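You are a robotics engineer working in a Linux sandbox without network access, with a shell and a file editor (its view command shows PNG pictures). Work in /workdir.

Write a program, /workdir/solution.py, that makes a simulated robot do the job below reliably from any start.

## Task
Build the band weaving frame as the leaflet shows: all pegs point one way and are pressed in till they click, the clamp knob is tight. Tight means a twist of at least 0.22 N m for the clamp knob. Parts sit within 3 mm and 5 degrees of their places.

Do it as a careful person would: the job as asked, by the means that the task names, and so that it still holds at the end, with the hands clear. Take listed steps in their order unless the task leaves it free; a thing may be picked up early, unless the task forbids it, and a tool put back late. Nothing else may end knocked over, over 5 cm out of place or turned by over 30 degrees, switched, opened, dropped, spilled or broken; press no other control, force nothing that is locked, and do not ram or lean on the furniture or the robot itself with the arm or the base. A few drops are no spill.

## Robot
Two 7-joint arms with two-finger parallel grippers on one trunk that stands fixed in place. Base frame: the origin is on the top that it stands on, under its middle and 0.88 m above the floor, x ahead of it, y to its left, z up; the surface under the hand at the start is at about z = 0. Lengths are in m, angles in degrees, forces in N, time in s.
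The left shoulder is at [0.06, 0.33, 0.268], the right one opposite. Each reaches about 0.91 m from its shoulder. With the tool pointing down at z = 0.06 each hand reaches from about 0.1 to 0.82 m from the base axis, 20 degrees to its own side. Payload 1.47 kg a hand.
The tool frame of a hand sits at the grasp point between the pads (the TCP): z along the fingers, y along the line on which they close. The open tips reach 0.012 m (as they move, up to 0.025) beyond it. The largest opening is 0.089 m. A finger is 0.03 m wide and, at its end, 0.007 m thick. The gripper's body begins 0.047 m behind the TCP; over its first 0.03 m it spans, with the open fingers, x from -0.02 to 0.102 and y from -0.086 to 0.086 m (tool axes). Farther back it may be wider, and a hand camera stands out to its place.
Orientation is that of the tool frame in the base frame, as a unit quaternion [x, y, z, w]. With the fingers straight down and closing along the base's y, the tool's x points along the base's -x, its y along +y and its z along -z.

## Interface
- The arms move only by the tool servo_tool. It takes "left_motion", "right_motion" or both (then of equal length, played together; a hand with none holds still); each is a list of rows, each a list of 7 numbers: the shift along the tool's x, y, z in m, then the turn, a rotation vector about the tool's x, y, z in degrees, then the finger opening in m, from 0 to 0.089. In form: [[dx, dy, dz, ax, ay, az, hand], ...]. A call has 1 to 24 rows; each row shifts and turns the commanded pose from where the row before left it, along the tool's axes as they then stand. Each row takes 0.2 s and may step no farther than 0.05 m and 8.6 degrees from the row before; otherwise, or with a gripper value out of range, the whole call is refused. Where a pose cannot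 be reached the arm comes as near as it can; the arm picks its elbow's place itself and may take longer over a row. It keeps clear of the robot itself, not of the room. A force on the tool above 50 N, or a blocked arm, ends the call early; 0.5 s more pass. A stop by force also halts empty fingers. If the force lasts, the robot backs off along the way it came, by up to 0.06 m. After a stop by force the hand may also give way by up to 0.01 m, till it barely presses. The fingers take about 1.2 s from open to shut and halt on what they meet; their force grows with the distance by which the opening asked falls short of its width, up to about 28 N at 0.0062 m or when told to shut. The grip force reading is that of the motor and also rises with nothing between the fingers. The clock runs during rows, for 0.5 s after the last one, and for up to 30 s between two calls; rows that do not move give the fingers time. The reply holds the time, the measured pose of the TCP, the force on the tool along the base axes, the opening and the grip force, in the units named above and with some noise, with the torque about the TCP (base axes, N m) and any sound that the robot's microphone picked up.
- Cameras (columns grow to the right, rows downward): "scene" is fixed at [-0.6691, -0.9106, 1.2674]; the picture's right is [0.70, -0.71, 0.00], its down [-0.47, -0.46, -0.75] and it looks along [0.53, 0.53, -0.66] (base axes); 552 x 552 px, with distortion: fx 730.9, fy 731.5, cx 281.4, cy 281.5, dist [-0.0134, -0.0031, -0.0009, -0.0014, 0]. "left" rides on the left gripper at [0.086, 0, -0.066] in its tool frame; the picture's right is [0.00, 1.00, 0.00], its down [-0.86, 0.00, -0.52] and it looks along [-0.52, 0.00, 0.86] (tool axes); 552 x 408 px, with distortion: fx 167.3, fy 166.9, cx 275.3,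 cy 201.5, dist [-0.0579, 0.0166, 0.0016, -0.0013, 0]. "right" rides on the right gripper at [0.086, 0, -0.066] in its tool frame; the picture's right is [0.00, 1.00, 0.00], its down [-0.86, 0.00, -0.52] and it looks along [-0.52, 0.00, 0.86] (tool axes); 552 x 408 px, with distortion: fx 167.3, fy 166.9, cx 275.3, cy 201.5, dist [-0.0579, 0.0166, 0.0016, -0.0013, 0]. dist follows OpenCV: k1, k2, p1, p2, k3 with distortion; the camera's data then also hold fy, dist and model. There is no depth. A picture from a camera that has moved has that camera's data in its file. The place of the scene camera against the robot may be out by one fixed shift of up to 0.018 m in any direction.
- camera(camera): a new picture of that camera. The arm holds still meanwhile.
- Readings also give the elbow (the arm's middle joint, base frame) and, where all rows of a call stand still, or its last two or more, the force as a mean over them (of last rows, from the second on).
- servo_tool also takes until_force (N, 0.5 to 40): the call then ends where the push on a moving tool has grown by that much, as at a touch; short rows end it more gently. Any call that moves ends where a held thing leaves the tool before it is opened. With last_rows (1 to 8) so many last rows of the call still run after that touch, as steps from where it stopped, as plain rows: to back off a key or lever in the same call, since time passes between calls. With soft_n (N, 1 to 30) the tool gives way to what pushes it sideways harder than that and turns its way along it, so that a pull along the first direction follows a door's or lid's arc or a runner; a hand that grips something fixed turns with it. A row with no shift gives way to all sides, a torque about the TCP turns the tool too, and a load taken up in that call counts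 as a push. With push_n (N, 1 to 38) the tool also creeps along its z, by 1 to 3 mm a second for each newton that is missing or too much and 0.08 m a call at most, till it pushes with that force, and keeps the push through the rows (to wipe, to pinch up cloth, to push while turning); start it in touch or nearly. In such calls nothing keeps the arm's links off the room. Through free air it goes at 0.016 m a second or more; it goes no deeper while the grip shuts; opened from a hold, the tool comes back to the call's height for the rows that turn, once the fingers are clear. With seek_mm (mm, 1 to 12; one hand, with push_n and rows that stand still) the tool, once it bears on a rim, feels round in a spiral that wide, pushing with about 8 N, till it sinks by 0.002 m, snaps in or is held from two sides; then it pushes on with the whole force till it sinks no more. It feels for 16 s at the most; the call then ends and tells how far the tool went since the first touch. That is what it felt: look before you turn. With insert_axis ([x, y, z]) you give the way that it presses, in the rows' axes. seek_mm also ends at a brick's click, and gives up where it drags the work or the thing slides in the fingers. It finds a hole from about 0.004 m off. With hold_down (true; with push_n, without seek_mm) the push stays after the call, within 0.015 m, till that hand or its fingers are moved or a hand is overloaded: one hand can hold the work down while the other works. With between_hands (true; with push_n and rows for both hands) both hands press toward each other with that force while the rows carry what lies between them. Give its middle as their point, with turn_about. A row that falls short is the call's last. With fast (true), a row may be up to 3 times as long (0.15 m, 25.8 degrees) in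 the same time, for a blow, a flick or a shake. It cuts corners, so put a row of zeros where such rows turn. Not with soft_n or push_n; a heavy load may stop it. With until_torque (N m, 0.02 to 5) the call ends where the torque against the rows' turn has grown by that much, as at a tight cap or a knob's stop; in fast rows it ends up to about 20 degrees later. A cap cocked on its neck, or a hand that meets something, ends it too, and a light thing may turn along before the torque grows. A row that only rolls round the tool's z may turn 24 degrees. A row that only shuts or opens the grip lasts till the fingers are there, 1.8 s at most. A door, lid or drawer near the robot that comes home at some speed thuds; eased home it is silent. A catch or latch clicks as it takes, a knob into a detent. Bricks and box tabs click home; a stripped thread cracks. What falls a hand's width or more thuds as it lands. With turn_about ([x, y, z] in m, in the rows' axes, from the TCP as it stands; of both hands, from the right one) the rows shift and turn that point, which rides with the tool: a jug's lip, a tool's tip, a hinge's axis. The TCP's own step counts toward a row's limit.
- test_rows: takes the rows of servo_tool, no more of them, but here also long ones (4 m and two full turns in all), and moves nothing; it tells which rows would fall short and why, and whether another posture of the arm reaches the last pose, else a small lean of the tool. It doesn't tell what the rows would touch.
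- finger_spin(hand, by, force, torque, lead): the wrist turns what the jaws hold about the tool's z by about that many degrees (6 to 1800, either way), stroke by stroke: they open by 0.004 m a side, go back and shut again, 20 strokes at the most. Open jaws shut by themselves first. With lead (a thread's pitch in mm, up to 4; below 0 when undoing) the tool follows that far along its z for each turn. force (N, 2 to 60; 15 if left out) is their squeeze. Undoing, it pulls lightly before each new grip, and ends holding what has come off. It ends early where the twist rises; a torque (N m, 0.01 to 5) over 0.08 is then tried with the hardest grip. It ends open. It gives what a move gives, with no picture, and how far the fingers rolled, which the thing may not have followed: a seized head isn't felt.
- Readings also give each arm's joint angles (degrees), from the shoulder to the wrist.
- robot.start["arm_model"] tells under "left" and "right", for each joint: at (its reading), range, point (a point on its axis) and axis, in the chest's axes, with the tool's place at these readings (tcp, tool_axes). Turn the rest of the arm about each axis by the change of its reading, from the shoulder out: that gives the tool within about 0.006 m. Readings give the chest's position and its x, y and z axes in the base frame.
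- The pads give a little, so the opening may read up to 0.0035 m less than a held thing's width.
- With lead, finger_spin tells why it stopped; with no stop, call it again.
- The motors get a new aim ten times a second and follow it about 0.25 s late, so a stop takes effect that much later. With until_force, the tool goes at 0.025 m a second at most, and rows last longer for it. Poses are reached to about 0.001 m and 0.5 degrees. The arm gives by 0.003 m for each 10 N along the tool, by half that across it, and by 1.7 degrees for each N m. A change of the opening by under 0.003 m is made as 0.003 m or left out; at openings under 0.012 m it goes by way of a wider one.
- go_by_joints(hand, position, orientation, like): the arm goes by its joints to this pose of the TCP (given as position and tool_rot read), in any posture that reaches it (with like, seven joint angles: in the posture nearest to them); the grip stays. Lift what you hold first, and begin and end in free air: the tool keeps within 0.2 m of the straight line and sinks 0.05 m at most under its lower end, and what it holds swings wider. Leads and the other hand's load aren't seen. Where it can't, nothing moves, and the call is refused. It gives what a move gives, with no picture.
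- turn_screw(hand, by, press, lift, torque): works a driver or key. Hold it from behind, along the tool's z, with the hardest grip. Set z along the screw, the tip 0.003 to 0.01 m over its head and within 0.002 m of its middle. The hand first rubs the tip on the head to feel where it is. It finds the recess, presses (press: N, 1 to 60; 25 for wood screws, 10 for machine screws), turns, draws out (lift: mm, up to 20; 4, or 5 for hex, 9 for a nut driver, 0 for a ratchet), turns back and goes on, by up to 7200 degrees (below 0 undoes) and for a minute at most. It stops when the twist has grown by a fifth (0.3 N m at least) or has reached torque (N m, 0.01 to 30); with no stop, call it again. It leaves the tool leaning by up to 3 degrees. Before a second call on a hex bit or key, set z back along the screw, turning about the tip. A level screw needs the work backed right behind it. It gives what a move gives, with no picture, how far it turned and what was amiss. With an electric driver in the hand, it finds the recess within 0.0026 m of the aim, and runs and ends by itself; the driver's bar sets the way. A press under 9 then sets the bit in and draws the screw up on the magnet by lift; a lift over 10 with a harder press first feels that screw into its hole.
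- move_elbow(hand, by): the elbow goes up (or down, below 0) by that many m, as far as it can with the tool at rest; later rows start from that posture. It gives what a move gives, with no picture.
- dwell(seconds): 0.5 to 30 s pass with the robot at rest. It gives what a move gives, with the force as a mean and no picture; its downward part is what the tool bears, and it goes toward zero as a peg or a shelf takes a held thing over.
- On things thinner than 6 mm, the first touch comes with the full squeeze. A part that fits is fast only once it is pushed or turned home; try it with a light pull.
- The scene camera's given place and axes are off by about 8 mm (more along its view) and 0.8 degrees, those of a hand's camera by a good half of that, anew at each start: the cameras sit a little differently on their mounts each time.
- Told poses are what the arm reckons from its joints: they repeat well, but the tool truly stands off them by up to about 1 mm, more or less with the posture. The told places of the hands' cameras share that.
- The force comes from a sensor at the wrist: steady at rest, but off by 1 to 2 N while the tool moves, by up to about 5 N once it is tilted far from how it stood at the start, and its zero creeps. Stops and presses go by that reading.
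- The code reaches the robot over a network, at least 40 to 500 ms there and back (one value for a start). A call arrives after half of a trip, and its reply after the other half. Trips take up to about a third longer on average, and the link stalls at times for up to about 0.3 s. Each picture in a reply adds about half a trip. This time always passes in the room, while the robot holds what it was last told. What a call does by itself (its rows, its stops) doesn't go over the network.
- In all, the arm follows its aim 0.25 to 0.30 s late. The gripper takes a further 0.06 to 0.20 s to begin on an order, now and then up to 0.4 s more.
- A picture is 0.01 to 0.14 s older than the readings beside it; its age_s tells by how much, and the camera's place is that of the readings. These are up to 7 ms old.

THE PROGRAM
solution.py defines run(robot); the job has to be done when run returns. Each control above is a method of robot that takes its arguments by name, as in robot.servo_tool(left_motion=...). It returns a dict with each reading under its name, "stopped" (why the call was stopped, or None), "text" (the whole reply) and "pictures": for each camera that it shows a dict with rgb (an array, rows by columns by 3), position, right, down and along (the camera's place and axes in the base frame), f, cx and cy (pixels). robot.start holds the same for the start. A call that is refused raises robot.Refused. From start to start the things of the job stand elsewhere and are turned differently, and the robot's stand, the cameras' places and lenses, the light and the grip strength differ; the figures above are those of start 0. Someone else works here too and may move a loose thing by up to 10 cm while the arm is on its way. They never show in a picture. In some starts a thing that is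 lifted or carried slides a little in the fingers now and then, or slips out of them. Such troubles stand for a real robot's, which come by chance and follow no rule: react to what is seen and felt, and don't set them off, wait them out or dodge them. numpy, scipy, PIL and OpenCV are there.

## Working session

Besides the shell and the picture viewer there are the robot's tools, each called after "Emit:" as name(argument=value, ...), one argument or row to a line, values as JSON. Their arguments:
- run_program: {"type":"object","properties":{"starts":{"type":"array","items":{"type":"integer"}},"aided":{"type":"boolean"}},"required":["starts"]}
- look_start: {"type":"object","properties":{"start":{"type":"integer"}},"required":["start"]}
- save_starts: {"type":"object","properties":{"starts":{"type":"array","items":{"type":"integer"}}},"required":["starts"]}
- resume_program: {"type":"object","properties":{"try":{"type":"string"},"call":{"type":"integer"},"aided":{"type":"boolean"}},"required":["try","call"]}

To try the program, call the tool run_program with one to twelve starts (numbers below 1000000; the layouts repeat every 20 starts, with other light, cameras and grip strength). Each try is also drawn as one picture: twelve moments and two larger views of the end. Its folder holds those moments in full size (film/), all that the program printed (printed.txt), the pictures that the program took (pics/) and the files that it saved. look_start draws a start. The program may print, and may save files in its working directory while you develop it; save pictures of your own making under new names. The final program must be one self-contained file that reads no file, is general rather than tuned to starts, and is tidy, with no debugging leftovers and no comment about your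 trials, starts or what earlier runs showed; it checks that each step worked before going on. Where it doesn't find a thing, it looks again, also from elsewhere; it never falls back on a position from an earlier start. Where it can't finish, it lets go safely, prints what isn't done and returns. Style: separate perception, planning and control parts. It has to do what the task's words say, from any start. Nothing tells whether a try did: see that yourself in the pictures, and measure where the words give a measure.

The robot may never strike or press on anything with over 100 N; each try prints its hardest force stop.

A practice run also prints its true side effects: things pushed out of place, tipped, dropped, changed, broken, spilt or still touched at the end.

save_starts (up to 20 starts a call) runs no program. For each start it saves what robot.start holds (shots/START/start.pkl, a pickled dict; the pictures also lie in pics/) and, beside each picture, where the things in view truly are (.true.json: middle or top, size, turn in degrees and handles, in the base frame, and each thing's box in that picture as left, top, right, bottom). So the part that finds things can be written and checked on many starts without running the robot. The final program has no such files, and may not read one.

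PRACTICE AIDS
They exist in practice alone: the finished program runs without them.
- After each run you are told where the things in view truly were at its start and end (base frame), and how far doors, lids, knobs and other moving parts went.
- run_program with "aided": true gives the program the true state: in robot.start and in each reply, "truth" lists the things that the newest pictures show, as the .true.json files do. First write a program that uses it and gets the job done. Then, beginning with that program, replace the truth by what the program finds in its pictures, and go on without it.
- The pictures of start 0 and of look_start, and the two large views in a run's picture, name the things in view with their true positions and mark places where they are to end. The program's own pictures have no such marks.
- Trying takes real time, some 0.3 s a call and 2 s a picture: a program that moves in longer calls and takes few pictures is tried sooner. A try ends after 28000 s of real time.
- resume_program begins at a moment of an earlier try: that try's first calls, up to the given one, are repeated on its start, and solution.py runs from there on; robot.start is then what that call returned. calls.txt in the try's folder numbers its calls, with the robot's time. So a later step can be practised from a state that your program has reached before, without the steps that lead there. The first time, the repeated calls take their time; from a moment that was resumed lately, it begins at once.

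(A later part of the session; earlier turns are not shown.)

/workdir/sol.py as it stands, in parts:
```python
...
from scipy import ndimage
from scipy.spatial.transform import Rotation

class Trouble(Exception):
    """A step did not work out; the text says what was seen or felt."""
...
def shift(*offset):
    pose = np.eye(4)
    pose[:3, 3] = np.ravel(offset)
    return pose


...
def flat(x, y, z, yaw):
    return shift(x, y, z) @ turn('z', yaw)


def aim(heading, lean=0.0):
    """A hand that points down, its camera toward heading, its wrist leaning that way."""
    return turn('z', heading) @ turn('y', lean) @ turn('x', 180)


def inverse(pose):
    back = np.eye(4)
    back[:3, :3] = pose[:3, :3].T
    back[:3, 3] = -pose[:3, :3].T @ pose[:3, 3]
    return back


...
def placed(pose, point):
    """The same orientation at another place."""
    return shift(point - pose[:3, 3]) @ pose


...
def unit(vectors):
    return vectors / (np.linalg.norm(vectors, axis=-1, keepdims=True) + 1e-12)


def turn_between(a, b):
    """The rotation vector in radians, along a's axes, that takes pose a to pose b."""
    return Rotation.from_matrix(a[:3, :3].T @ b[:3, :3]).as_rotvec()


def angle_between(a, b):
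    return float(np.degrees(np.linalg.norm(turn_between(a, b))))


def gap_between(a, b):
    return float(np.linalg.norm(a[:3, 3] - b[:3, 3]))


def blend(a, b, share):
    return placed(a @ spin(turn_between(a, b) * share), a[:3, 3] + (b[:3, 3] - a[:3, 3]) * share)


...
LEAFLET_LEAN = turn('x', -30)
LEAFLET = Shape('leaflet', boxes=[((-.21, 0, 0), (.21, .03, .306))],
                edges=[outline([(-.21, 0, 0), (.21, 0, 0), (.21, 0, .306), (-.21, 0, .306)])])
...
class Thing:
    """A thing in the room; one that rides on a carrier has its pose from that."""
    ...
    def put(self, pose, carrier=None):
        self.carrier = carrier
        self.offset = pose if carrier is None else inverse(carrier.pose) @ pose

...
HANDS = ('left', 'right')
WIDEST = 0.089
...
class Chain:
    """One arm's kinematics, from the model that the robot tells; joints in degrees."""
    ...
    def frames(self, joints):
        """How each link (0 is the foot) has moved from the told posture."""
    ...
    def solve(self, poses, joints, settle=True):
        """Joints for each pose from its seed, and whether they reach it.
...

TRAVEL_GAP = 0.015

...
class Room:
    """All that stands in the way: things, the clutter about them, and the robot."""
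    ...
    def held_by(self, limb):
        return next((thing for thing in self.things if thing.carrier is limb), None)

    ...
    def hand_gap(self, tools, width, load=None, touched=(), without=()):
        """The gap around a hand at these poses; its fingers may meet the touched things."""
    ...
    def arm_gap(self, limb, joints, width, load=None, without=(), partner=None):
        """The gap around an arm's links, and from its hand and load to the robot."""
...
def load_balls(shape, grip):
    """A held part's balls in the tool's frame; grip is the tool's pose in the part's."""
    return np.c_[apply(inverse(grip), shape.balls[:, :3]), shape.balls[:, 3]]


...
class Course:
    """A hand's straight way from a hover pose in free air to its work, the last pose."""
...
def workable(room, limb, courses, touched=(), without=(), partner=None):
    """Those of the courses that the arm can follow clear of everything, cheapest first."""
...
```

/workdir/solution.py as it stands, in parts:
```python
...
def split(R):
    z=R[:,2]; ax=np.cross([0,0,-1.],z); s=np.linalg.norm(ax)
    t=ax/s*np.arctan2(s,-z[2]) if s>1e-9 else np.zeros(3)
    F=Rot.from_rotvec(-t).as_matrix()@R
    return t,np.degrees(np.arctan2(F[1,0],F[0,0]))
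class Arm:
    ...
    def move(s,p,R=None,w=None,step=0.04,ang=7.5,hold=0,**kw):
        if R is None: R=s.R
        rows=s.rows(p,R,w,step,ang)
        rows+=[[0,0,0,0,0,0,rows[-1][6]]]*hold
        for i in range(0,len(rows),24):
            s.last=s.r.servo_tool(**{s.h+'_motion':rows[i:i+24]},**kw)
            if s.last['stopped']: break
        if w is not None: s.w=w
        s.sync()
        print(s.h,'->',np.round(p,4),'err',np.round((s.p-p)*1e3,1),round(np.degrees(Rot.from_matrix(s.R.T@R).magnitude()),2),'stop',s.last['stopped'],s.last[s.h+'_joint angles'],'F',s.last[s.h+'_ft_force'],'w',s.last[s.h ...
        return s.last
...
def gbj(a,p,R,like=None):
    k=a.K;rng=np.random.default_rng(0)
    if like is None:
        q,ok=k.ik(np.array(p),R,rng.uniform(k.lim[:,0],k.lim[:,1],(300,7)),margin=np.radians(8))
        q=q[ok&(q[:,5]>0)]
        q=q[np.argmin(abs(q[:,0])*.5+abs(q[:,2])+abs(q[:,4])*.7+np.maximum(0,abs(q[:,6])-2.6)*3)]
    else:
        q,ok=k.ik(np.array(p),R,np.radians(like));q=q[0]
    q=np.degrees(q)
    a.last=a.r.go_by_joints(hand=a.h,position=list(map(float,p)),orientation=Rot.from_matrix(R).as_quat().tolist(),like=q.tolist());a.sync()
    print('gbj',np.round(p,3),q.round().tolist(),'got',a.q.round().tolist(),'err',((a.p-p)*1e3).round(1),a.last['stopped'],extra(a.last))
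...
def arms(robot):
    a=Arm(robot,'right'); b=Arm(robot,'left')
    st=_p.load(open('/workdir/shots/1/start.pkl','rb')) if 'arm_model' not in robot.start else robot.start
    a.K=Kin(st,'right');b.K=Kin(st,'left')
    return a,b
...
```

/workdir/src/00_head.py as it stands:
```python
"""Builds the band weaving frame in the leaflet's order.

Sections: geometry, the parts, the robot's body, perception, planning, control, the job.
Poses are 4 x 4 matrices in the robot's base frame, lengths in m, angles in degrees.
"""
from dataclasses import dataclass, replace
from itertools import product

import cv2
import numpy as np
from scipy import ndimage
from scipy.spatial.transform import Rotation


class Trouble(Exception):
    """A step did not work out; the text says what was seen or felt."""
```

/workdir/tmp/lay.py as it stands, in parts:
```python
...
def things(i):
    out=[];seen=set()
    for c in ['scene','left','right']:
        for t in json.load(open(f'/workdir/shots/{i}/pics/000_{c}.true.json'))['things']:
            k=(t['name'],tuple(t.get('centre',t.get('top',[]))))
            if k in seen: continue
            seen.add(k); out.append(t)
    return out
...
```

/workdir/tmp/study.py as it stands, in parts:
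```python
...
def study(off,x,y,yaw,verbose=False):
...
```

```bash
cd /workdir/tmp; cat > study3.py <<'EOF'
from study import *
for yaw in (120,105,90,75,60):
    for x in (0.22,0.26,0.30):
        t=time.time();print(yaw,x,end=' ')
        for off in (0,0.1,0.2):
            o=study(off,x,-0.12,yaw);print(' |',' '.join(f'{k}{v:.1f}' for k,v in o.items()),end='')
        print(' ',round(time.time()-t),flush=True)
for off in (0,0.2): study(off,0.28,-0.12,90,True)
EOF
python3 study3.py
```

```text
120 0.22  | sl0.0 sr0.0 tl0.0 tr0.0 peg0.0 hold0.4 block0.4 | sl0.0 sr0.0 tl0.0 tr0.0 peg0.0 hold9.0 block0.0 | sl0.0 sr0.0 tl0.0 tr9.0 peg0.6 hold1.5 block0.0  11
120 0.26  | sl0.0 sr0.0 tl0.0 tr0.0 peg0.0 hold0.4 block0.0 | sl0.0 sr0.0 tl0.0 tr0.0 peg0.0 hold9.0 block0.0 | sl0.0 sr0.0 tl0.0 tr0.4 peg0.0 hold0.8 block0.0  11
120 0.3  | sl0.0 sr0.0 tl0.0 tr0.0 peg0.0 hold0.4 block0.0 | sl0.0 sr0.0 tl0.0 tr0.0 peg0.0 hold0.3 block0.0 | sl0.0 sr0.0 tl0.0 tr0.0 peg0.0 hold0.3 block0.0  11
105 0.22  | sl0.0 sr0.0 tl0.0 tr0.0 peg0.0 hold9.0 block9.0 | sl0.0 sr0.0 tl0.0 tr0.0 peg0.0 hold9.0 block0.0 | sl0.0 sr0.0 tl0.0 tr9.0 peg0.0 hold0.8 block0.0  10
105 0.26  | sl0.0 sr0.0 tl0.0 tr0.0 peg0.0 hold0.4 block0.3 | sl0.0 sr0.0 tl0.0 tr0.0 peg0.0 hold0.3 block0.0 | sl0.0 sr0.0 tl0.0 tr0.0 peg0.0 hold0.3 block0.0  11
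105 0.3  | sl0.0 sr0.0 tl0.0 tr0.0 peg0.0 hold0.0 block0.0 | sl0.0 sr0.0 tl0.0 tr0.0 peg0.0 hold0.0 block0.0 | sl0.0 sr0.0 tl0.0 tr0.0 peg0.0 hold0.1 block0.0  11
90 0.22  | sl0.0 sr0.0 tl0.0 tr0.0 peg0.0 hold0.4 block9.0 | sl0.0 sr0.0 tl0.0 tr0.0 peg0.0 hold0.6 block0.0 | sl0.0 sr0.0 tl0.0 tr0.2 peg0.0 hold0.4 block0.0  11
90 0.26  | sl0.0 sr0.0 tl0.0 tr0.0 peg0.0 hold0.0 block9.0 | sl0.0 sr0.0 tl0.0 tr0.0 peg0.0 hold0.3 block0.0 | sl0.0 sr0.0 tl0.0 tr0.0 peg0.0 hold0.1 block0.0  10
90 0.3  | sl0.0 sr0.0 tl0.0 tr0.0 peg0.0 hold0.0 block0.1 | sl0.0 sr0.0 tl0.0 tr0.0 peg0.0 hold0.0 block0.0 | sl0.0 sr0.0 tl0.0 tr0.0 peg0.0 hold0.0 block0.0  11
75 0.22  | sl0.0 sr0.0 tl0.0 tr0.0 peg0.0 hold0.2 block9.0 | sl0.0 sr0.0 tl0.0 tr0.0 peg0.0 hold1.5 block0.1 | sl0.0 sr0.0 tl0.0 tr0.0 peg0.0 hold0.4 block0.0  10
75 0.26  | sl0.0 sr0.0 tl0.0 tr0.0 peg0.0 hold0.1 block9.0 | sl0.0 sr0.0 tl0.0 tr0.0 peg0.0 hold0.2 block0.0 | sl0.0 sr0.0 tl0.0 tr0.0 peg0.0 hold0.1 block0.0  11
75 0.3  | sl0.0 sr0.0 tl0.0 tr0.0 peg0.0 hold0.1 block9.0 | sl0.0 sr0.0 tl0.0 tr0.0 peg0.0 hold0.0 block0.0 | sl0.0 sr0.0 tl0.0 tr0.0 peg0.0 hold0.2 block0.0  11
60 0.22  | sl0.0 sr0.0 tl0.0 tr0.0 peg0.0 hold0.4 block9.0 | sl0.0 sr0.0 tl0.0 tr0.0 peg0.0 hold0.3 block0.0 | sl0.0 sr0.0 tl0.0 tr0.0 peg0.0 hold0.2 block0.5  10
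60 0.26  | sl0.0 sr0.0 tl0.0 tr0.0 peg0.0 hold0.2 block9.0 | sl0.0 sr0.0 tl0.0 tr0.0 peg0.0 hold0.1 block0.0 | sl0.0 sr0.0 tl0.0 tr0.0 peg0.0 hold0.1 block0.0  10
60 0.3  | sl0.0 sr0.0 tl0.0 tr0.0 peg9.0 hold9.0 block9.0 | sl0.0 sr0.0 tl0.0 tr0.0 peg9.0 hold9.0 block0.0 | sl0.0 sr0.0 tl0.0 tr0.0 peg9.0 hold9.0 block0.0  8
short post left (30, 0) [58. 21. -0. 98. 26. 79. 48.] 0.01
short post right (30, 0) [ 31. -15.   1. 141.  16.  81.  26.] 0.0
tall post left (30, 0) [ 48.  -0.   0. 120.  22.  82.  40.] 0.01
tall post right (30, 0) [ 47.  -2.   0. 122.  22.  82.  40.] 0.01
0.058 [ 57.  24.   2. 105.   9.  56.  53.] 0.0 hold 21 [((30, 45, 270), np.float64(0.01)), ((30, 60, 0), np.float64(0.17)), ((60, 30, 0), np.float64(0.17))] [  79.   -2.    0.  148.  -29.   73. -113.]
0.158 [58. 17. -0. 98.  9. 70. 55.] 0.0 hold 62 [((30, 30, 270), np.float64(0.01)), ((30, 45, 270), np.float64(0.01)), ((30, 45, 0), np.float64(0.01))] [  73.  -28.    0.  148.  -22.   82. -129.]
0.055 [ 49.   6.   0. 131.  10.  50.  43.] 0.0 hold 22 [((0, 75, 270), np.float64(0.0)), ((30, 45, 0), np.float64(0.01)), ((30, 45, 90), np.float64(0.01))] [  76.   55.   -0.   76.  -16.  123. -102.]
0.193 [ 48.  -5.   1. 119.   8.  72.  46.] 0.0 hold 63 [((150, 30, 90), np.float64(0.0)), ((0, 75, 270), np.float64(0.0)), ((0, 75, 0), np.float64(0.0))] [ 65. -46.   1. 164.  -4.  32. -81.]
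short post left (30, 0) [ 41.  -6.   0. 132.  20.  78.  33.] 0.0
short post right (30, 0) [ 52.  10.  -0. 114.  24.  77.  42.] 0.01
tall post left (30, 0) [ 22. -23.   1. 141.  12.  90.  20.] 0.0
tall post right (30, 0) [60. 29. -1. 81. 26. 86. 54.] 0.01
0.058 [ 43.  -2.   1. 140.   9.  50.  37.] 0.0 hold 13 [((60, 30, 0), np.float64(0.01)), ((60, 45, 90), np.float64(0.19)), ((60, 45, 270), np.float64(0.32))] [ 82.  11.   0. 128. -33.  59. -46.]
0.158 [ 42. -12.   1. 132.   8.  67.  39.] 0.0 hold 58 [((60, 30, 0), np.float64(0.01)), ((60, 30, 270), np.float64(0.01)), ((60, 30, 90), np.float64(0.01))] [ 83.   1.   0. 122. -29.  72. -53.]
0.055 [ 24. -17.   1. 155.   6.  51.  21.] 0.0 hold 10 [((120, 45, 270), np.float64(0.08)), ((120, 45, 0), np.float64(0.11)), ((120, 30, 0), np.float64(0.14))] [  83.   17.   -1.  126.  -83.   34. -146.]
0.193 [ 22. -29.   2. 140.   5.  78.  22.] 0.0 hold 36 [((150, 30, 0), np.float64(0.01)), ((120, 30, 0), np.float64(0.02)), ((120, 45, 0), np.float64(0.05))] [  75.   -5.   -0.  132.  -18.   24. -151.]
```

```bash
cd /workdir
cat >> src/50_planning.py <<'EOF'


def plan_path(room, limb, goal, rng, barred=()):
    """Postures that lead from the arm's own to the goal, by a roadmap checked as it is used."""
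    chain, held = limb.chain, room.held_by(limb)
    load = None if held is None else load_balls(held.shape, inverse(held.offset))
    width = limb.width

    def gaps(joints):
        tools = chain.frames(joints)[:, 7] @ chain.tool
        return np.minimum(room.hand_gap(tools, width, load), room.arm_gap(limb, joints, width, load))

    ends = np.array([limb.joints, goal])
    end_gaps = gaps(ends)

    def clear(joints):
        away = abs(joints[:, None] - ends).max(2)
        return gaps(joints) >= np.minimum(0.028, (end_gaps - 0.004 + 0.0007 * away).min(1))

    def passable(a, b):
        steps = np.linspace(a, b, int(np.linalg.norm((b - a) * JOINT_WEIGHT) / 1.5) + 3)
        return (not any(abs(steps - posture).max(1).min() < 8 for posture in barred)
                and clear(steps[::5]).all() and clear(steps).all())

    if passable(*ends):
        return [ends[1]]
    rises = (0.05, 0.12, 0.2)
    raised, reached = chain.solve(np.array([shift(0, 0, rise) @ chain.pose(end) for end in ends for rise in rises]),
                                  np.repeat(ends, len(rises), 0), settle=False)
    for scatter, count in ((15, 40), (30, 80), (55, 160)):
        nodes = ends[0] + rng.uniform(size=(count, 1)) * (ends[1] - ends[0])
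        nodes += rng.normal(size=(count, 7)) * scatter + (0, -scatter / 2, 0, -scatter / 2, 0, scatter / 2, 0)
        nodes = np.vstack([raised[reached], np.clip(nodes, chain.low + 10, chain.high - 10)])
        nodes = np.vstack([ends, nodes[clear(nodes)]])
        lengths = np.linalg.norm((nodes[:, None] - nodes) * JOINT_WEIGHT, axis=2) + 10
        lengths[0, 1] = lengths[1, 0] = 0
        proven = set()
        for _ in range(150):
            _, before = dijkstra(lengths, indices=1, return_predecessors=True)
            if before[0] < 0:
                break
            way = [0]
            while way[-1] != 1:
                way.append(before[way[-1]])
            for a, b in zip(way, way[1:]):
                if (a, b) not in proven and not passable(nodes[a], nodes[b]):
                    lengths[a, b] = lengths[b, a] = 0
                    break
                proven.add((a, b))
            else:
                return list(nodes[way[1:]])
    raise Trouble(f'the {limb.hand} arm finds no clear way')
EOF
sed -i 's/^TRAVEL_GAP = 0.015/TRAVEL_GAP = 0.014\nJOINT_WEIGHT = np.array([1, 1, 0.7, 0.8, 0.5, 0.5, 0.3])/' src/50_planning.py
sed -i 's/^from scipy.spatial.transform import Rotation/from scipy.sparse.csgraph import dijkstra\nfrom scipy.spatial.transform import Rotation/' src/00_head.py
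cat > src/60_control.py <<'EOF'


# ======================================================================================
# Control
# ======================================================================================

class Lost(Trouble):
    """What a hand held is no longer in it."""


class Arm(Limb):
    """An arm with its newest readings and the opening last asked of its fingers."""

    def __init__(self, start, hand):
        super().__init__(Chain(start, hand), None, None, None)
        self.read(start)
        self.opening = min(self.width, WIDEST)

    def read(self, reply):
        hand = self.hand
        self.joints = np.array(reply[f'{hand}_joint angles'], float)
        self.width = float(np.clip(reply[f'{hand}_width'], 0, WIDEST))
        self.pose = shift(reply[f'{hand}_position'])
        self.pose[:3, :3] = Rotation.from_quat(reply[f'{hand}_tool_rot']).as_matrix()
        self.force = np.array(reply.get(f'{hand}_mean force', reply[f'{hand}_ft_force']), float)
        self.torque = np.array(reply[f'{hand}_wrist_torque'], float)

    def rows_to(self, goal, step, turn_step=7.0):
        count = int(max(gap_between(self.pose, goal) / step, angle_between(self.pose, goal) / turn_step)) + 1
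        poses = [blend(self.pose, goal, k / count) for k in range(count + 1)]
        return [self.row(a[:3, :3].T @ (b[:3, 3] - a[:3, 3]), np.degrees(turn_between(a, b)))
                for a, b in zip(poses, poses[1:])]

    def row(self, move=(0, 0, 0), twist=(0, 0, 0)):
        return [float(value) for value in (*move, *twist, self.opening)]

    def row_along(self, move):
        """A row that shifts the hand by a vector in the base's axes."""
        return self.row(self.pose[:3, :3].T @ move)


class Control:
    """Moves the arms and keeps the room's picture of them up to date."""

    def __init__(self, robot):
        self.robot = robot
        self.arms = {hand: Arm(robot.start, hand) for hand in HANDS}
        self.room = Room(self.arms)
        self.rng = np.random.default_rng(0)
        self.stopped, self.heard = None, ''

    def call(self, name, **arguments):
        reply = getattr(self.robot, name)(**arguments)
        for arm in self.arms.values():
            arm.read(reply)
        self.stopped = reply['stopped']
        self.heard += ' '.join(text for text in reply['text'].split('\n') if text.startswith('heard'))
        for arm in self.arms.values():
            held = self.room.held_by(arm)
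            if held is not None and arm.width < 0.008:
                held.put(held.pose)
                raise Lost(f'the {held.shape.name} slipped out of the {arm.hand} hand')
        return reply

    def servo(self, motions, **options):
        """Plays rows, given by arm; True if they all ran."""
        length = max(map(len, motions.values()))
        motions = {f'{arm.hand}_motion': rows + [arm.row()] * (length - len(rows))
                   for arm, rows in motions.items()}
        for first in range(0, length, 24):
            self.call('servo_tool', **{name: rows[first:first + 24] for name, rows in motions.items()}, **options)
            if self.stopped:
                return False
        return True

    def rest(self, arm, rows=3):
        self.servo({arm: [arm.row()] * rows})

    def move(self, arm, goal, step=0.015, within=0.003):
        """Straight to a pose through free air."""
        for _ in range(4):
            if not self.servo({arm: arm.rows_to(goal, step) + [arm.row()]}):
                raise Trouble(f'the {arm.hand} hand was stopped: {self.stopped}')
            if gap_between(arm.pose, goal) < within and angle_between(arm.pose, goal) < 0.4 + 300 * within:
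                return
        if gap_between(arm.pose, goal) > within + 0.002:
            raise Trouble(f'the {arm.hand} hand does not get to its pose')

    def feel(self, arm, goal, force, step=0.003):
        """Straight toward a pose till the push grows by the force; True if it got there."""
        return self.servo({arm: arm.rows_to(goal, step) + [arm.row()]}, until_force=force)

    def fingers(self, arm, opening):
        arm.opening = opening
        self.rest(arm, 3)

    def travel(self, arm, goal):
        """By the joints to a posture, round everything that is known."""
        barred = []
        for _ in range(6):
            for posture in plan_path(self.room, arm, goal, self.rng, barred):
                refused = self.swing(arm, posture)
                if refused is not None:
                    break
            else:
                return
            if abs(refused - goal).max() < 10:
                break
            barred.append(refused)
        raise Trouble(f'the {arm.hand} arm is refused its way')

    def swing(self, arm, goal):
        """Along a straight line of the joints; gives the posture that was refused, if any."""
        start = arm.joints
        count = int(abs((goal - start) * (1, 1, 1, 1, 1, 1, 0.6)).max() / 35) + 1
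        for posture in np.linspace(start, goal, count + 1)[1:]:
            pose = arm.chain.pose(posture)
            try:
                self.call('go_by_joints', hand=arm.hand, position=pose[:3, 3].tolist(), like=posture.tolist(),
                          orientation=Rotation.from_matrix(pose[:3, :3]).as_quat().tolist())
            except self.robot.Refused:
                return posture
            if self.stopped:
                raise Trouble(f'the {arm.hand} arm was stopped: {self.stopped}')
        return None
EOF
cat > tmp/exp.py <<'EOF'

import pickle
class Slab:
    def __init__(s,h): s.h=h
    def gap(s,c): return c[...,2]-s.h
def eye_pose(target,heading,lean,dist):
    R=aim(heading,lean);look=unit(np.array([-0.2,0,1.0]))
    return placed(R,np.array(target)-R[:3,:3]@(look*dist+[0.086,0,-0.066]))
def run(robot):
    C=Control(robot);room=C.room;room.clutter=Slab(0.29);log=[]
    L,R=C.arms['left'],C.arms['right']
    def snap(a,tag):
        r=robot.camera(camera=a.hand);log.append(dict(tag=tag,hand=a.hand,pic=r['pictures'][a.hand],truth=r['truth'],limbs={h:(b.joints,b.width,b.pose) for h,b in C.arms.items()}));return r['truth']
    def go(a,poses):
        c=workable(room,a,[Course([p],a.width,0.1*i) for i,p in enumerate(poses)])
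        if not c: print('no',a.hand);return False
        C.travel(a,c[0].joints[0]);return True
    for h,a in C.arms.items(): log.append(dict(tag='start',hand=h,pic=robot.start['pictures'][h],truth=robot.start['truth'],limbs={h:(b.joints,b.width,b.pose) for h,b in C.arms.items()}))
    park=lambda a: go(a,[shift(0.27,-a.chain.sense*0.58,0.38)@aim(-a.chain.sense*30)])
    T=[]
    park(L)
    for y in (0.0,-0.36):
        go(R,[eye_pose((0.27,y,0),0,-11,0.43)]);T+=snap(R,'survey')
    park(R)
    for y in (0.48,0.15):
        go(L,[eye_pose((0.27,y,0),0,-11,0.43)]);T+=snap(L,'survey')
    c=np.array([t for t in T if 'base' in t['name']][0]['centre']);room.clutter=Slab(0.11)
    lf=[t for t in T if 'leaflet' in t['name']][0]['centre']
    room.things.append(Thing(LEAFLET,flat(0.435,lf[1],0,-90)@LEAFLET_LEAN))
    for a in (L,R):
        for h,lean,d in ((-75,-11,0.21),(0,20,0.24),(0,-30,0.2),(75,-11,0.21)):
            if go(a,[eye_pose(c*[1,1,0.6],h+dh,lean*k,d) for dh in (0,15,-15) for k in (1,0.5)]): snap(a,'cal')
        park(a)
    pickle.dump(log,open('log.pkl','wb'))
EOF
cat src/[0-9]*.py > sol.py; cat sol.py tmp/exp.py > solution.py
```

```text
(no output)
```

Emit:
run_program(
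  starts=[0],
  aided=true,
)

```text
start 0: the program crashed; ended at 48 s after 28 calls; force stops 0; side effects: none; picture: runs/019_start0/film.png
truly, at the start (base frame, m): weaving frame base middle [0.266, -0.122, 0.053], turned 118.0 degrees; short frame post middle [0.244, -0.337, 0.01], turned -86.0 degrees; tall frame post middle [0.242, -0.415, 0.01], turned -99.0 degrees; tension block middle [0.319, 0.11, 0.027], turned -74.0 degrees; brass washer middle [0.21, 0.17, 0.019], turned -90.0 degrees; warp peg middle [0.221, 0.321, 0.024], turned -90.0 degrees; dark heddle peg middle [0.221, 0.275, 0.024], turned -90.0 degrees; warp peg middle [0.221, 0.229, 0.024], turned -90.0 degrees; warp peg middle [0.341, 0.321, 0.024], turned -90.0 degrees; warp peg middle [0.341, 0.275, 0.024], turned -90.0 degrees; warp peg middle [0.341, 0.229, 0.024], turned -90.0 degrees; warp peg middle [0.341, 0.183, 0.024], turned -90.0 degrees; clamp knob middle [0.21, 0.1, 0.018], turned -90.0 degrees; weaving frame leaflet middle [0.53, -0.055, 0.133], turned -90.0 degrees; mount board card middle [0.45, 0.32, 0.002], turned -90.0 degrees; repair ticket middle [0.43, 0.51, 0.001], turned -90.0 degrees
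truly, at the end (base frame, m): weaving frame base middle [0.266, -0.122, 0.053], turned 118.0 degrees; short frame post middle [0.244, -0.337, 0.01], turned -86.0 degrees; tall frame post middle [0.242, -0.415, 0.01], turned -99.0 degrees; tension block middle [0.319, 0.11, 0.027], turned -74.0 degrees; brass washer middle [0.21, 0.17, 0.019], turned -90.0 degrees; warp peg middle [0.221, 0.321, 0.024], turned -90.0 degrees; dark heddle peg middle [0.221, 0.275, 0.024], turned -90.0 degrees; warp peg middle [0.221, 0.229, 0.024], turned -90.0 degrees; warp peg middle [0.341, 0.321, 0.024], turned -90.0 degrees; warp peg middle [0.341, 0.275, 0.024], turned -90.0 degrees; warp peg middle [0.341, 0.229, 0.024], turned -90.0 degrees; warp peg middle [0.341, 0.183, 0.024], turned -90.0 degrees; clamp knob middle [0.21, 0.1, 0.018], turned -90.0 degrees; weaving frame board middle [0.28, 0.205, 0.013], turned -90.0 degrees; kitchen scale tare button middle [0.214, -0.625, 0.019], slid to -0.0 (shut 0.0, open 0.002); bag sealer plug middle [0.393, -0.77, 0.085], turned -90.0 degrees
truly, parts that move: stapler arm turns from 0 (shut) to 9 (open) degrees: -0 at the start, -0 to -0 on the way, -0 at the end; gummed tape dispenser lever turns from 0 (shut) to 65 (open) degrees: -0 at the start, -0 to -0 on the way, -0 at the end; kitchen scale tare button slides from 0 (shut) to 2 (open) mm: -0 at the start, -0 to -0 on the way, -0 at the end
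Traceback (most recent call last):
  File "solution.py", line 782, in run
    lf=[t for t in T if 'leaflet' in t['name']][0]['centre']
       ~~~~~~~~~~~~~~~~~~~~~~~~~~~~~~~~~~~~~~~~^^^
IndexError: list index out of range
```

```bash
cd /workdir && ls -la . src tmp && cat build.sh && cat src/00_head.py src/10_geometry.py
```

```text
.:
total 112
drwxr-xr-x  8 agent agent  4096 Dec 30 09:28 .
drwxr-xr-x 22 root  root   4096 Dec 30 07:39 ..
-rwxr-xr-x  1 agent agent    75 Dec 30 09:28 build.sh
drwxr-xr-x  2 agent agent  4096 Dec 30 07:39 pics
drwxr-xr-x 20 agent agent  4096 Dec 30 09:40 runs
drwxr-xr-x 22 agent agent  4096 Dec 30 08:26 shots
-rw-r--r--  1 agent agent 33080 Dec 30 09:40 sol.py
-rw-r--r--  1 agent agent 34882 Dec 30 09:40 solution.py
drwxr-xr-x  2 agent agent  4096 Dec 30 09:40 src
drwxr-xr-x  3 agent agent  4096 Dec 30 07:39 start0
drwxr-xr-x  2 agent agent  4096 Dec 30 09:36 tmp

src:
total 52
drwxr-xr-x 2 agent agent 4096 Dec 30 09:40 .
drwxr-xr-x 8 agent agent 4096 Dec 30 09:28 ..
-rw-r--r-- 1 agent agent  553 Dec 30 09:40 00_head.py
-rw-r--r-- 1 agent agent 2476 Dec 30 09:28 10_geometry.py
-rw-r--r-- 1 agent agent 7236 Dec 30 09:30 20_parts.py
-rw-r--r-- 1 agent agent 7423 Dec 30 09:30 30_body.py
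-rw-r--r-- 1 agent agent 9946 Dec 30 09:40 50_planning.py
-rw-r--r-- 1 agent agent 5446 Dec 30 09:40 60_control.py

tmp:
total 28268
drwxr-xr-x 2 agent agent    4096 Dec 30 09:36 .
drwxr-xr-x 8 agent agent    4096 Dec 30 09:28 ..
-rw-r--r-- 1 agent agent 3200761 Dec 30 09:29 a.png
-rw-r--r-- 1 agent agent 1985163 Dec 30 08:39 b.png
-rw-r--r-- 1 agent agent     892 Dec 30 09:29 b1.py
-rw-r--r-- 1 agent agent     423 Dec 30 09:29 b2.py
-rw-r--r-- 1 agent agent 4632750 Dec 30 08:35 c.png
-rw-r--r-- 1 agent agent    1802 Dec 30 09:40 exp.py
-rw-r--r-- 1 agent agent     947 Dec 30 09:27 g1.py
-rw-r--r-- 1 agent agent    1514 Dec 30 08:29 geo.py
-rw-r--r-- 1 agent agent    1054 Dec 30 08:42 k1.py
-rw-r--r-- 1 agent agent     672 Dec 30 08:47 k2.py
-rw-r--r-- 1 agent agent    1828 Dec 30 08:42 kin.py
-rw-r--r-- 1 agent agent     860 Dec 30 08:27 lay.py
-rw-r--r-- 1 agent agent 2373536 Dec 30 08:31 leaf.png
-rw-r--r-- 1 agent agent    2563 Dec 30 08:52 lib0.py
-rw-r--r-- 1 agent agent    2031 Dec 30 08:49 lib1.py
-rw-r--r-- 1 agent agent    1763 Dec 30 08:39 m1.py
-rw-r--r-- 1 agent agent    1996 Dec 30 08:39 m2.py
-rw-r--r-- 1 agent agent     803 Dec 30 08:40 m3.py
-rw-r--r-- 1 agent agent 1934492 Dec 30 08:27 m_left0.png
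-rw-r--r-- 1 agent agent 1869939 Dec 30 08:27 m_left1.png
-rw-r--r-- 1 agent agent 2007835 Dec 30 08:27 m_right0.png
-rw-r--r-- 1 agent agent 1980297 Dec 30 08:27 m_right1.png
-rw-r--r-- 1 agent agent 2703066 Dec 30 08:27 m_scene0.png
-rw-r--r-- 1 agent agent 2616678 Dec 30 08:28 m_scene1.png
-rw-r--r-- 1 agent agent 2592647 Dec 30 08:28 m_scene2.png
-rw-r--r-- 1 agent agent  923599 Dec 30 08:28 m_scene3.png
-rw-r--r-- 1 agent agent    4864 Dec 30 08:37 meas.py
-rw-r--r-- 1 agent agent     780 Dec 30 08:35 mont.py
-rw-r--r-- 1 agent agent    1014 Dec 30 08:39 p1.pkl
-rw-r--r-- 1 agent agent     808 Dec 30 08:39 p2.pkl
-rw-r--r-- 1 agent agent    1132 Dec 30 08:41 p3.pkl
-rw-r--r-- 1 agent agent    3098 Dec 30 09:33 study.py
-rw-r--r-- 1 agent agent    1169 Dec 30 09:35 study2.py
-rw-r--r-- 1 agent agent     359 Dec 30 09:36 study3.py
#!/bin/bash
cd /workdir; cat src/[0-9]*.py > sol.py; cp sol.py solution.py
"""Builds the band weaving frame in the leaflet's order.

Sections: geometry, the parts, the robot's body, perception, planning, control, the job.
Poses are 4 x 4 matrices in the robot's base frame, lengths in m, angles in degrees.
"""
from dataclasses import dataclass, replace
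from itertools import product

import cv2
import numpy as np
from scipy import ndimage
from scipy.sparse.csgraph import dijkstra
from scipy.spatial.transform import Rotation


class Trouble(Exception):
    """A step did not work out; the text says what was seen or felt."""


# ======================================================================================
# Geometry
# ======================================================================================

UP = np.array([0.0, 0.0, 1.0])


def shift(*offset):
    pose = np.eye(4)
    pose[:3, 3] = np.ravel(offset)
    return pose


def spin(rotation_vector):
    """The pose that turns by a rotation vector given in radians."""
    pose = np.eye(4)
    pose[:3, :3] = cv2.Rodrigues(np.array(rotation_vector, float))[0]
    return pose


def turn(axis, degrees):
    return spin(np.radians(degrees) * np.eye(3)['xyz'.index(axis)])


def flat(x, y, z, yaw):
    return shift(x, y, z) @ turn('z', yaw)


def aim(heading, lean=0.0):
    """A hand that points down, its camera toward heading, its wrist leaning that way."""
    return turn('z', heading) @ turn('y', lean) @ turn('x', 180)


def inverse(pose):
    back = np.eye(4)
    back[:3, :3] = pose[:3, :3].T
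    back[:3, 3] = -pose[:3, :3].T @ pose[:3, 3]
    return back


def apply(pose, points):
    return np.asarray(points, float) @ pose[:3, :3].T + pose[:3, 3]


def place_of(pose):
    return pose[:3, 3].copy()


def placed(pose, point):
    """The same orientation at another place."""
    return shift(point - pose[:3, 3]) @ pose


def heading_of(vector):
    return float(np.degrees(np.arctan2(vector[1], vector[0])))


def yaw_of(pose):
    return heading_of(pose[:3, 0])


def wrap(degrees):
    return (degrees + 180.0) % 360.0 - 180.0


def unit(vectors):
    return vectors / (np.linalg.norm(vectors, axis=-1, keepdims=True) + 1e-12)


def turn_between(a, b):
    """The rotation vector in radians, along a's axes, that takes pose a to pose b."""
    return Rotation.from_matrix(a[:3, :3].T @ b[:3, :3]).as_rotvec()


def angle_between(a, b):
    return float(np.degrees(np.linalg.norm(turn_between(a, b))))


def gap_between(a, b):
    return float(np.linalg.norm(a[:3, 3] - b[:3, 3]))


def blend(a, b, share):
    return placed(a @ spin(turn_between(a, b) * share), a[:3, 3] + (b[:3, 3] - a[:3, 3]) * share)


def grid(*axes):
    return np.array(list(product(*axes)), float)


def spaced(low, high, step):
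    return np.linspace(low, high, max(2, int(np.ceil((high - low) / step)) + 1))


def box_distance(points, low, high):
    """Signed distance of points from an upright box."""
    out = np.maximum(low - points, points - high)
    return np.linalg.norm(np.maximum(out, 0), axis=-1) + np.minimum(out.max(-1), 0)
```

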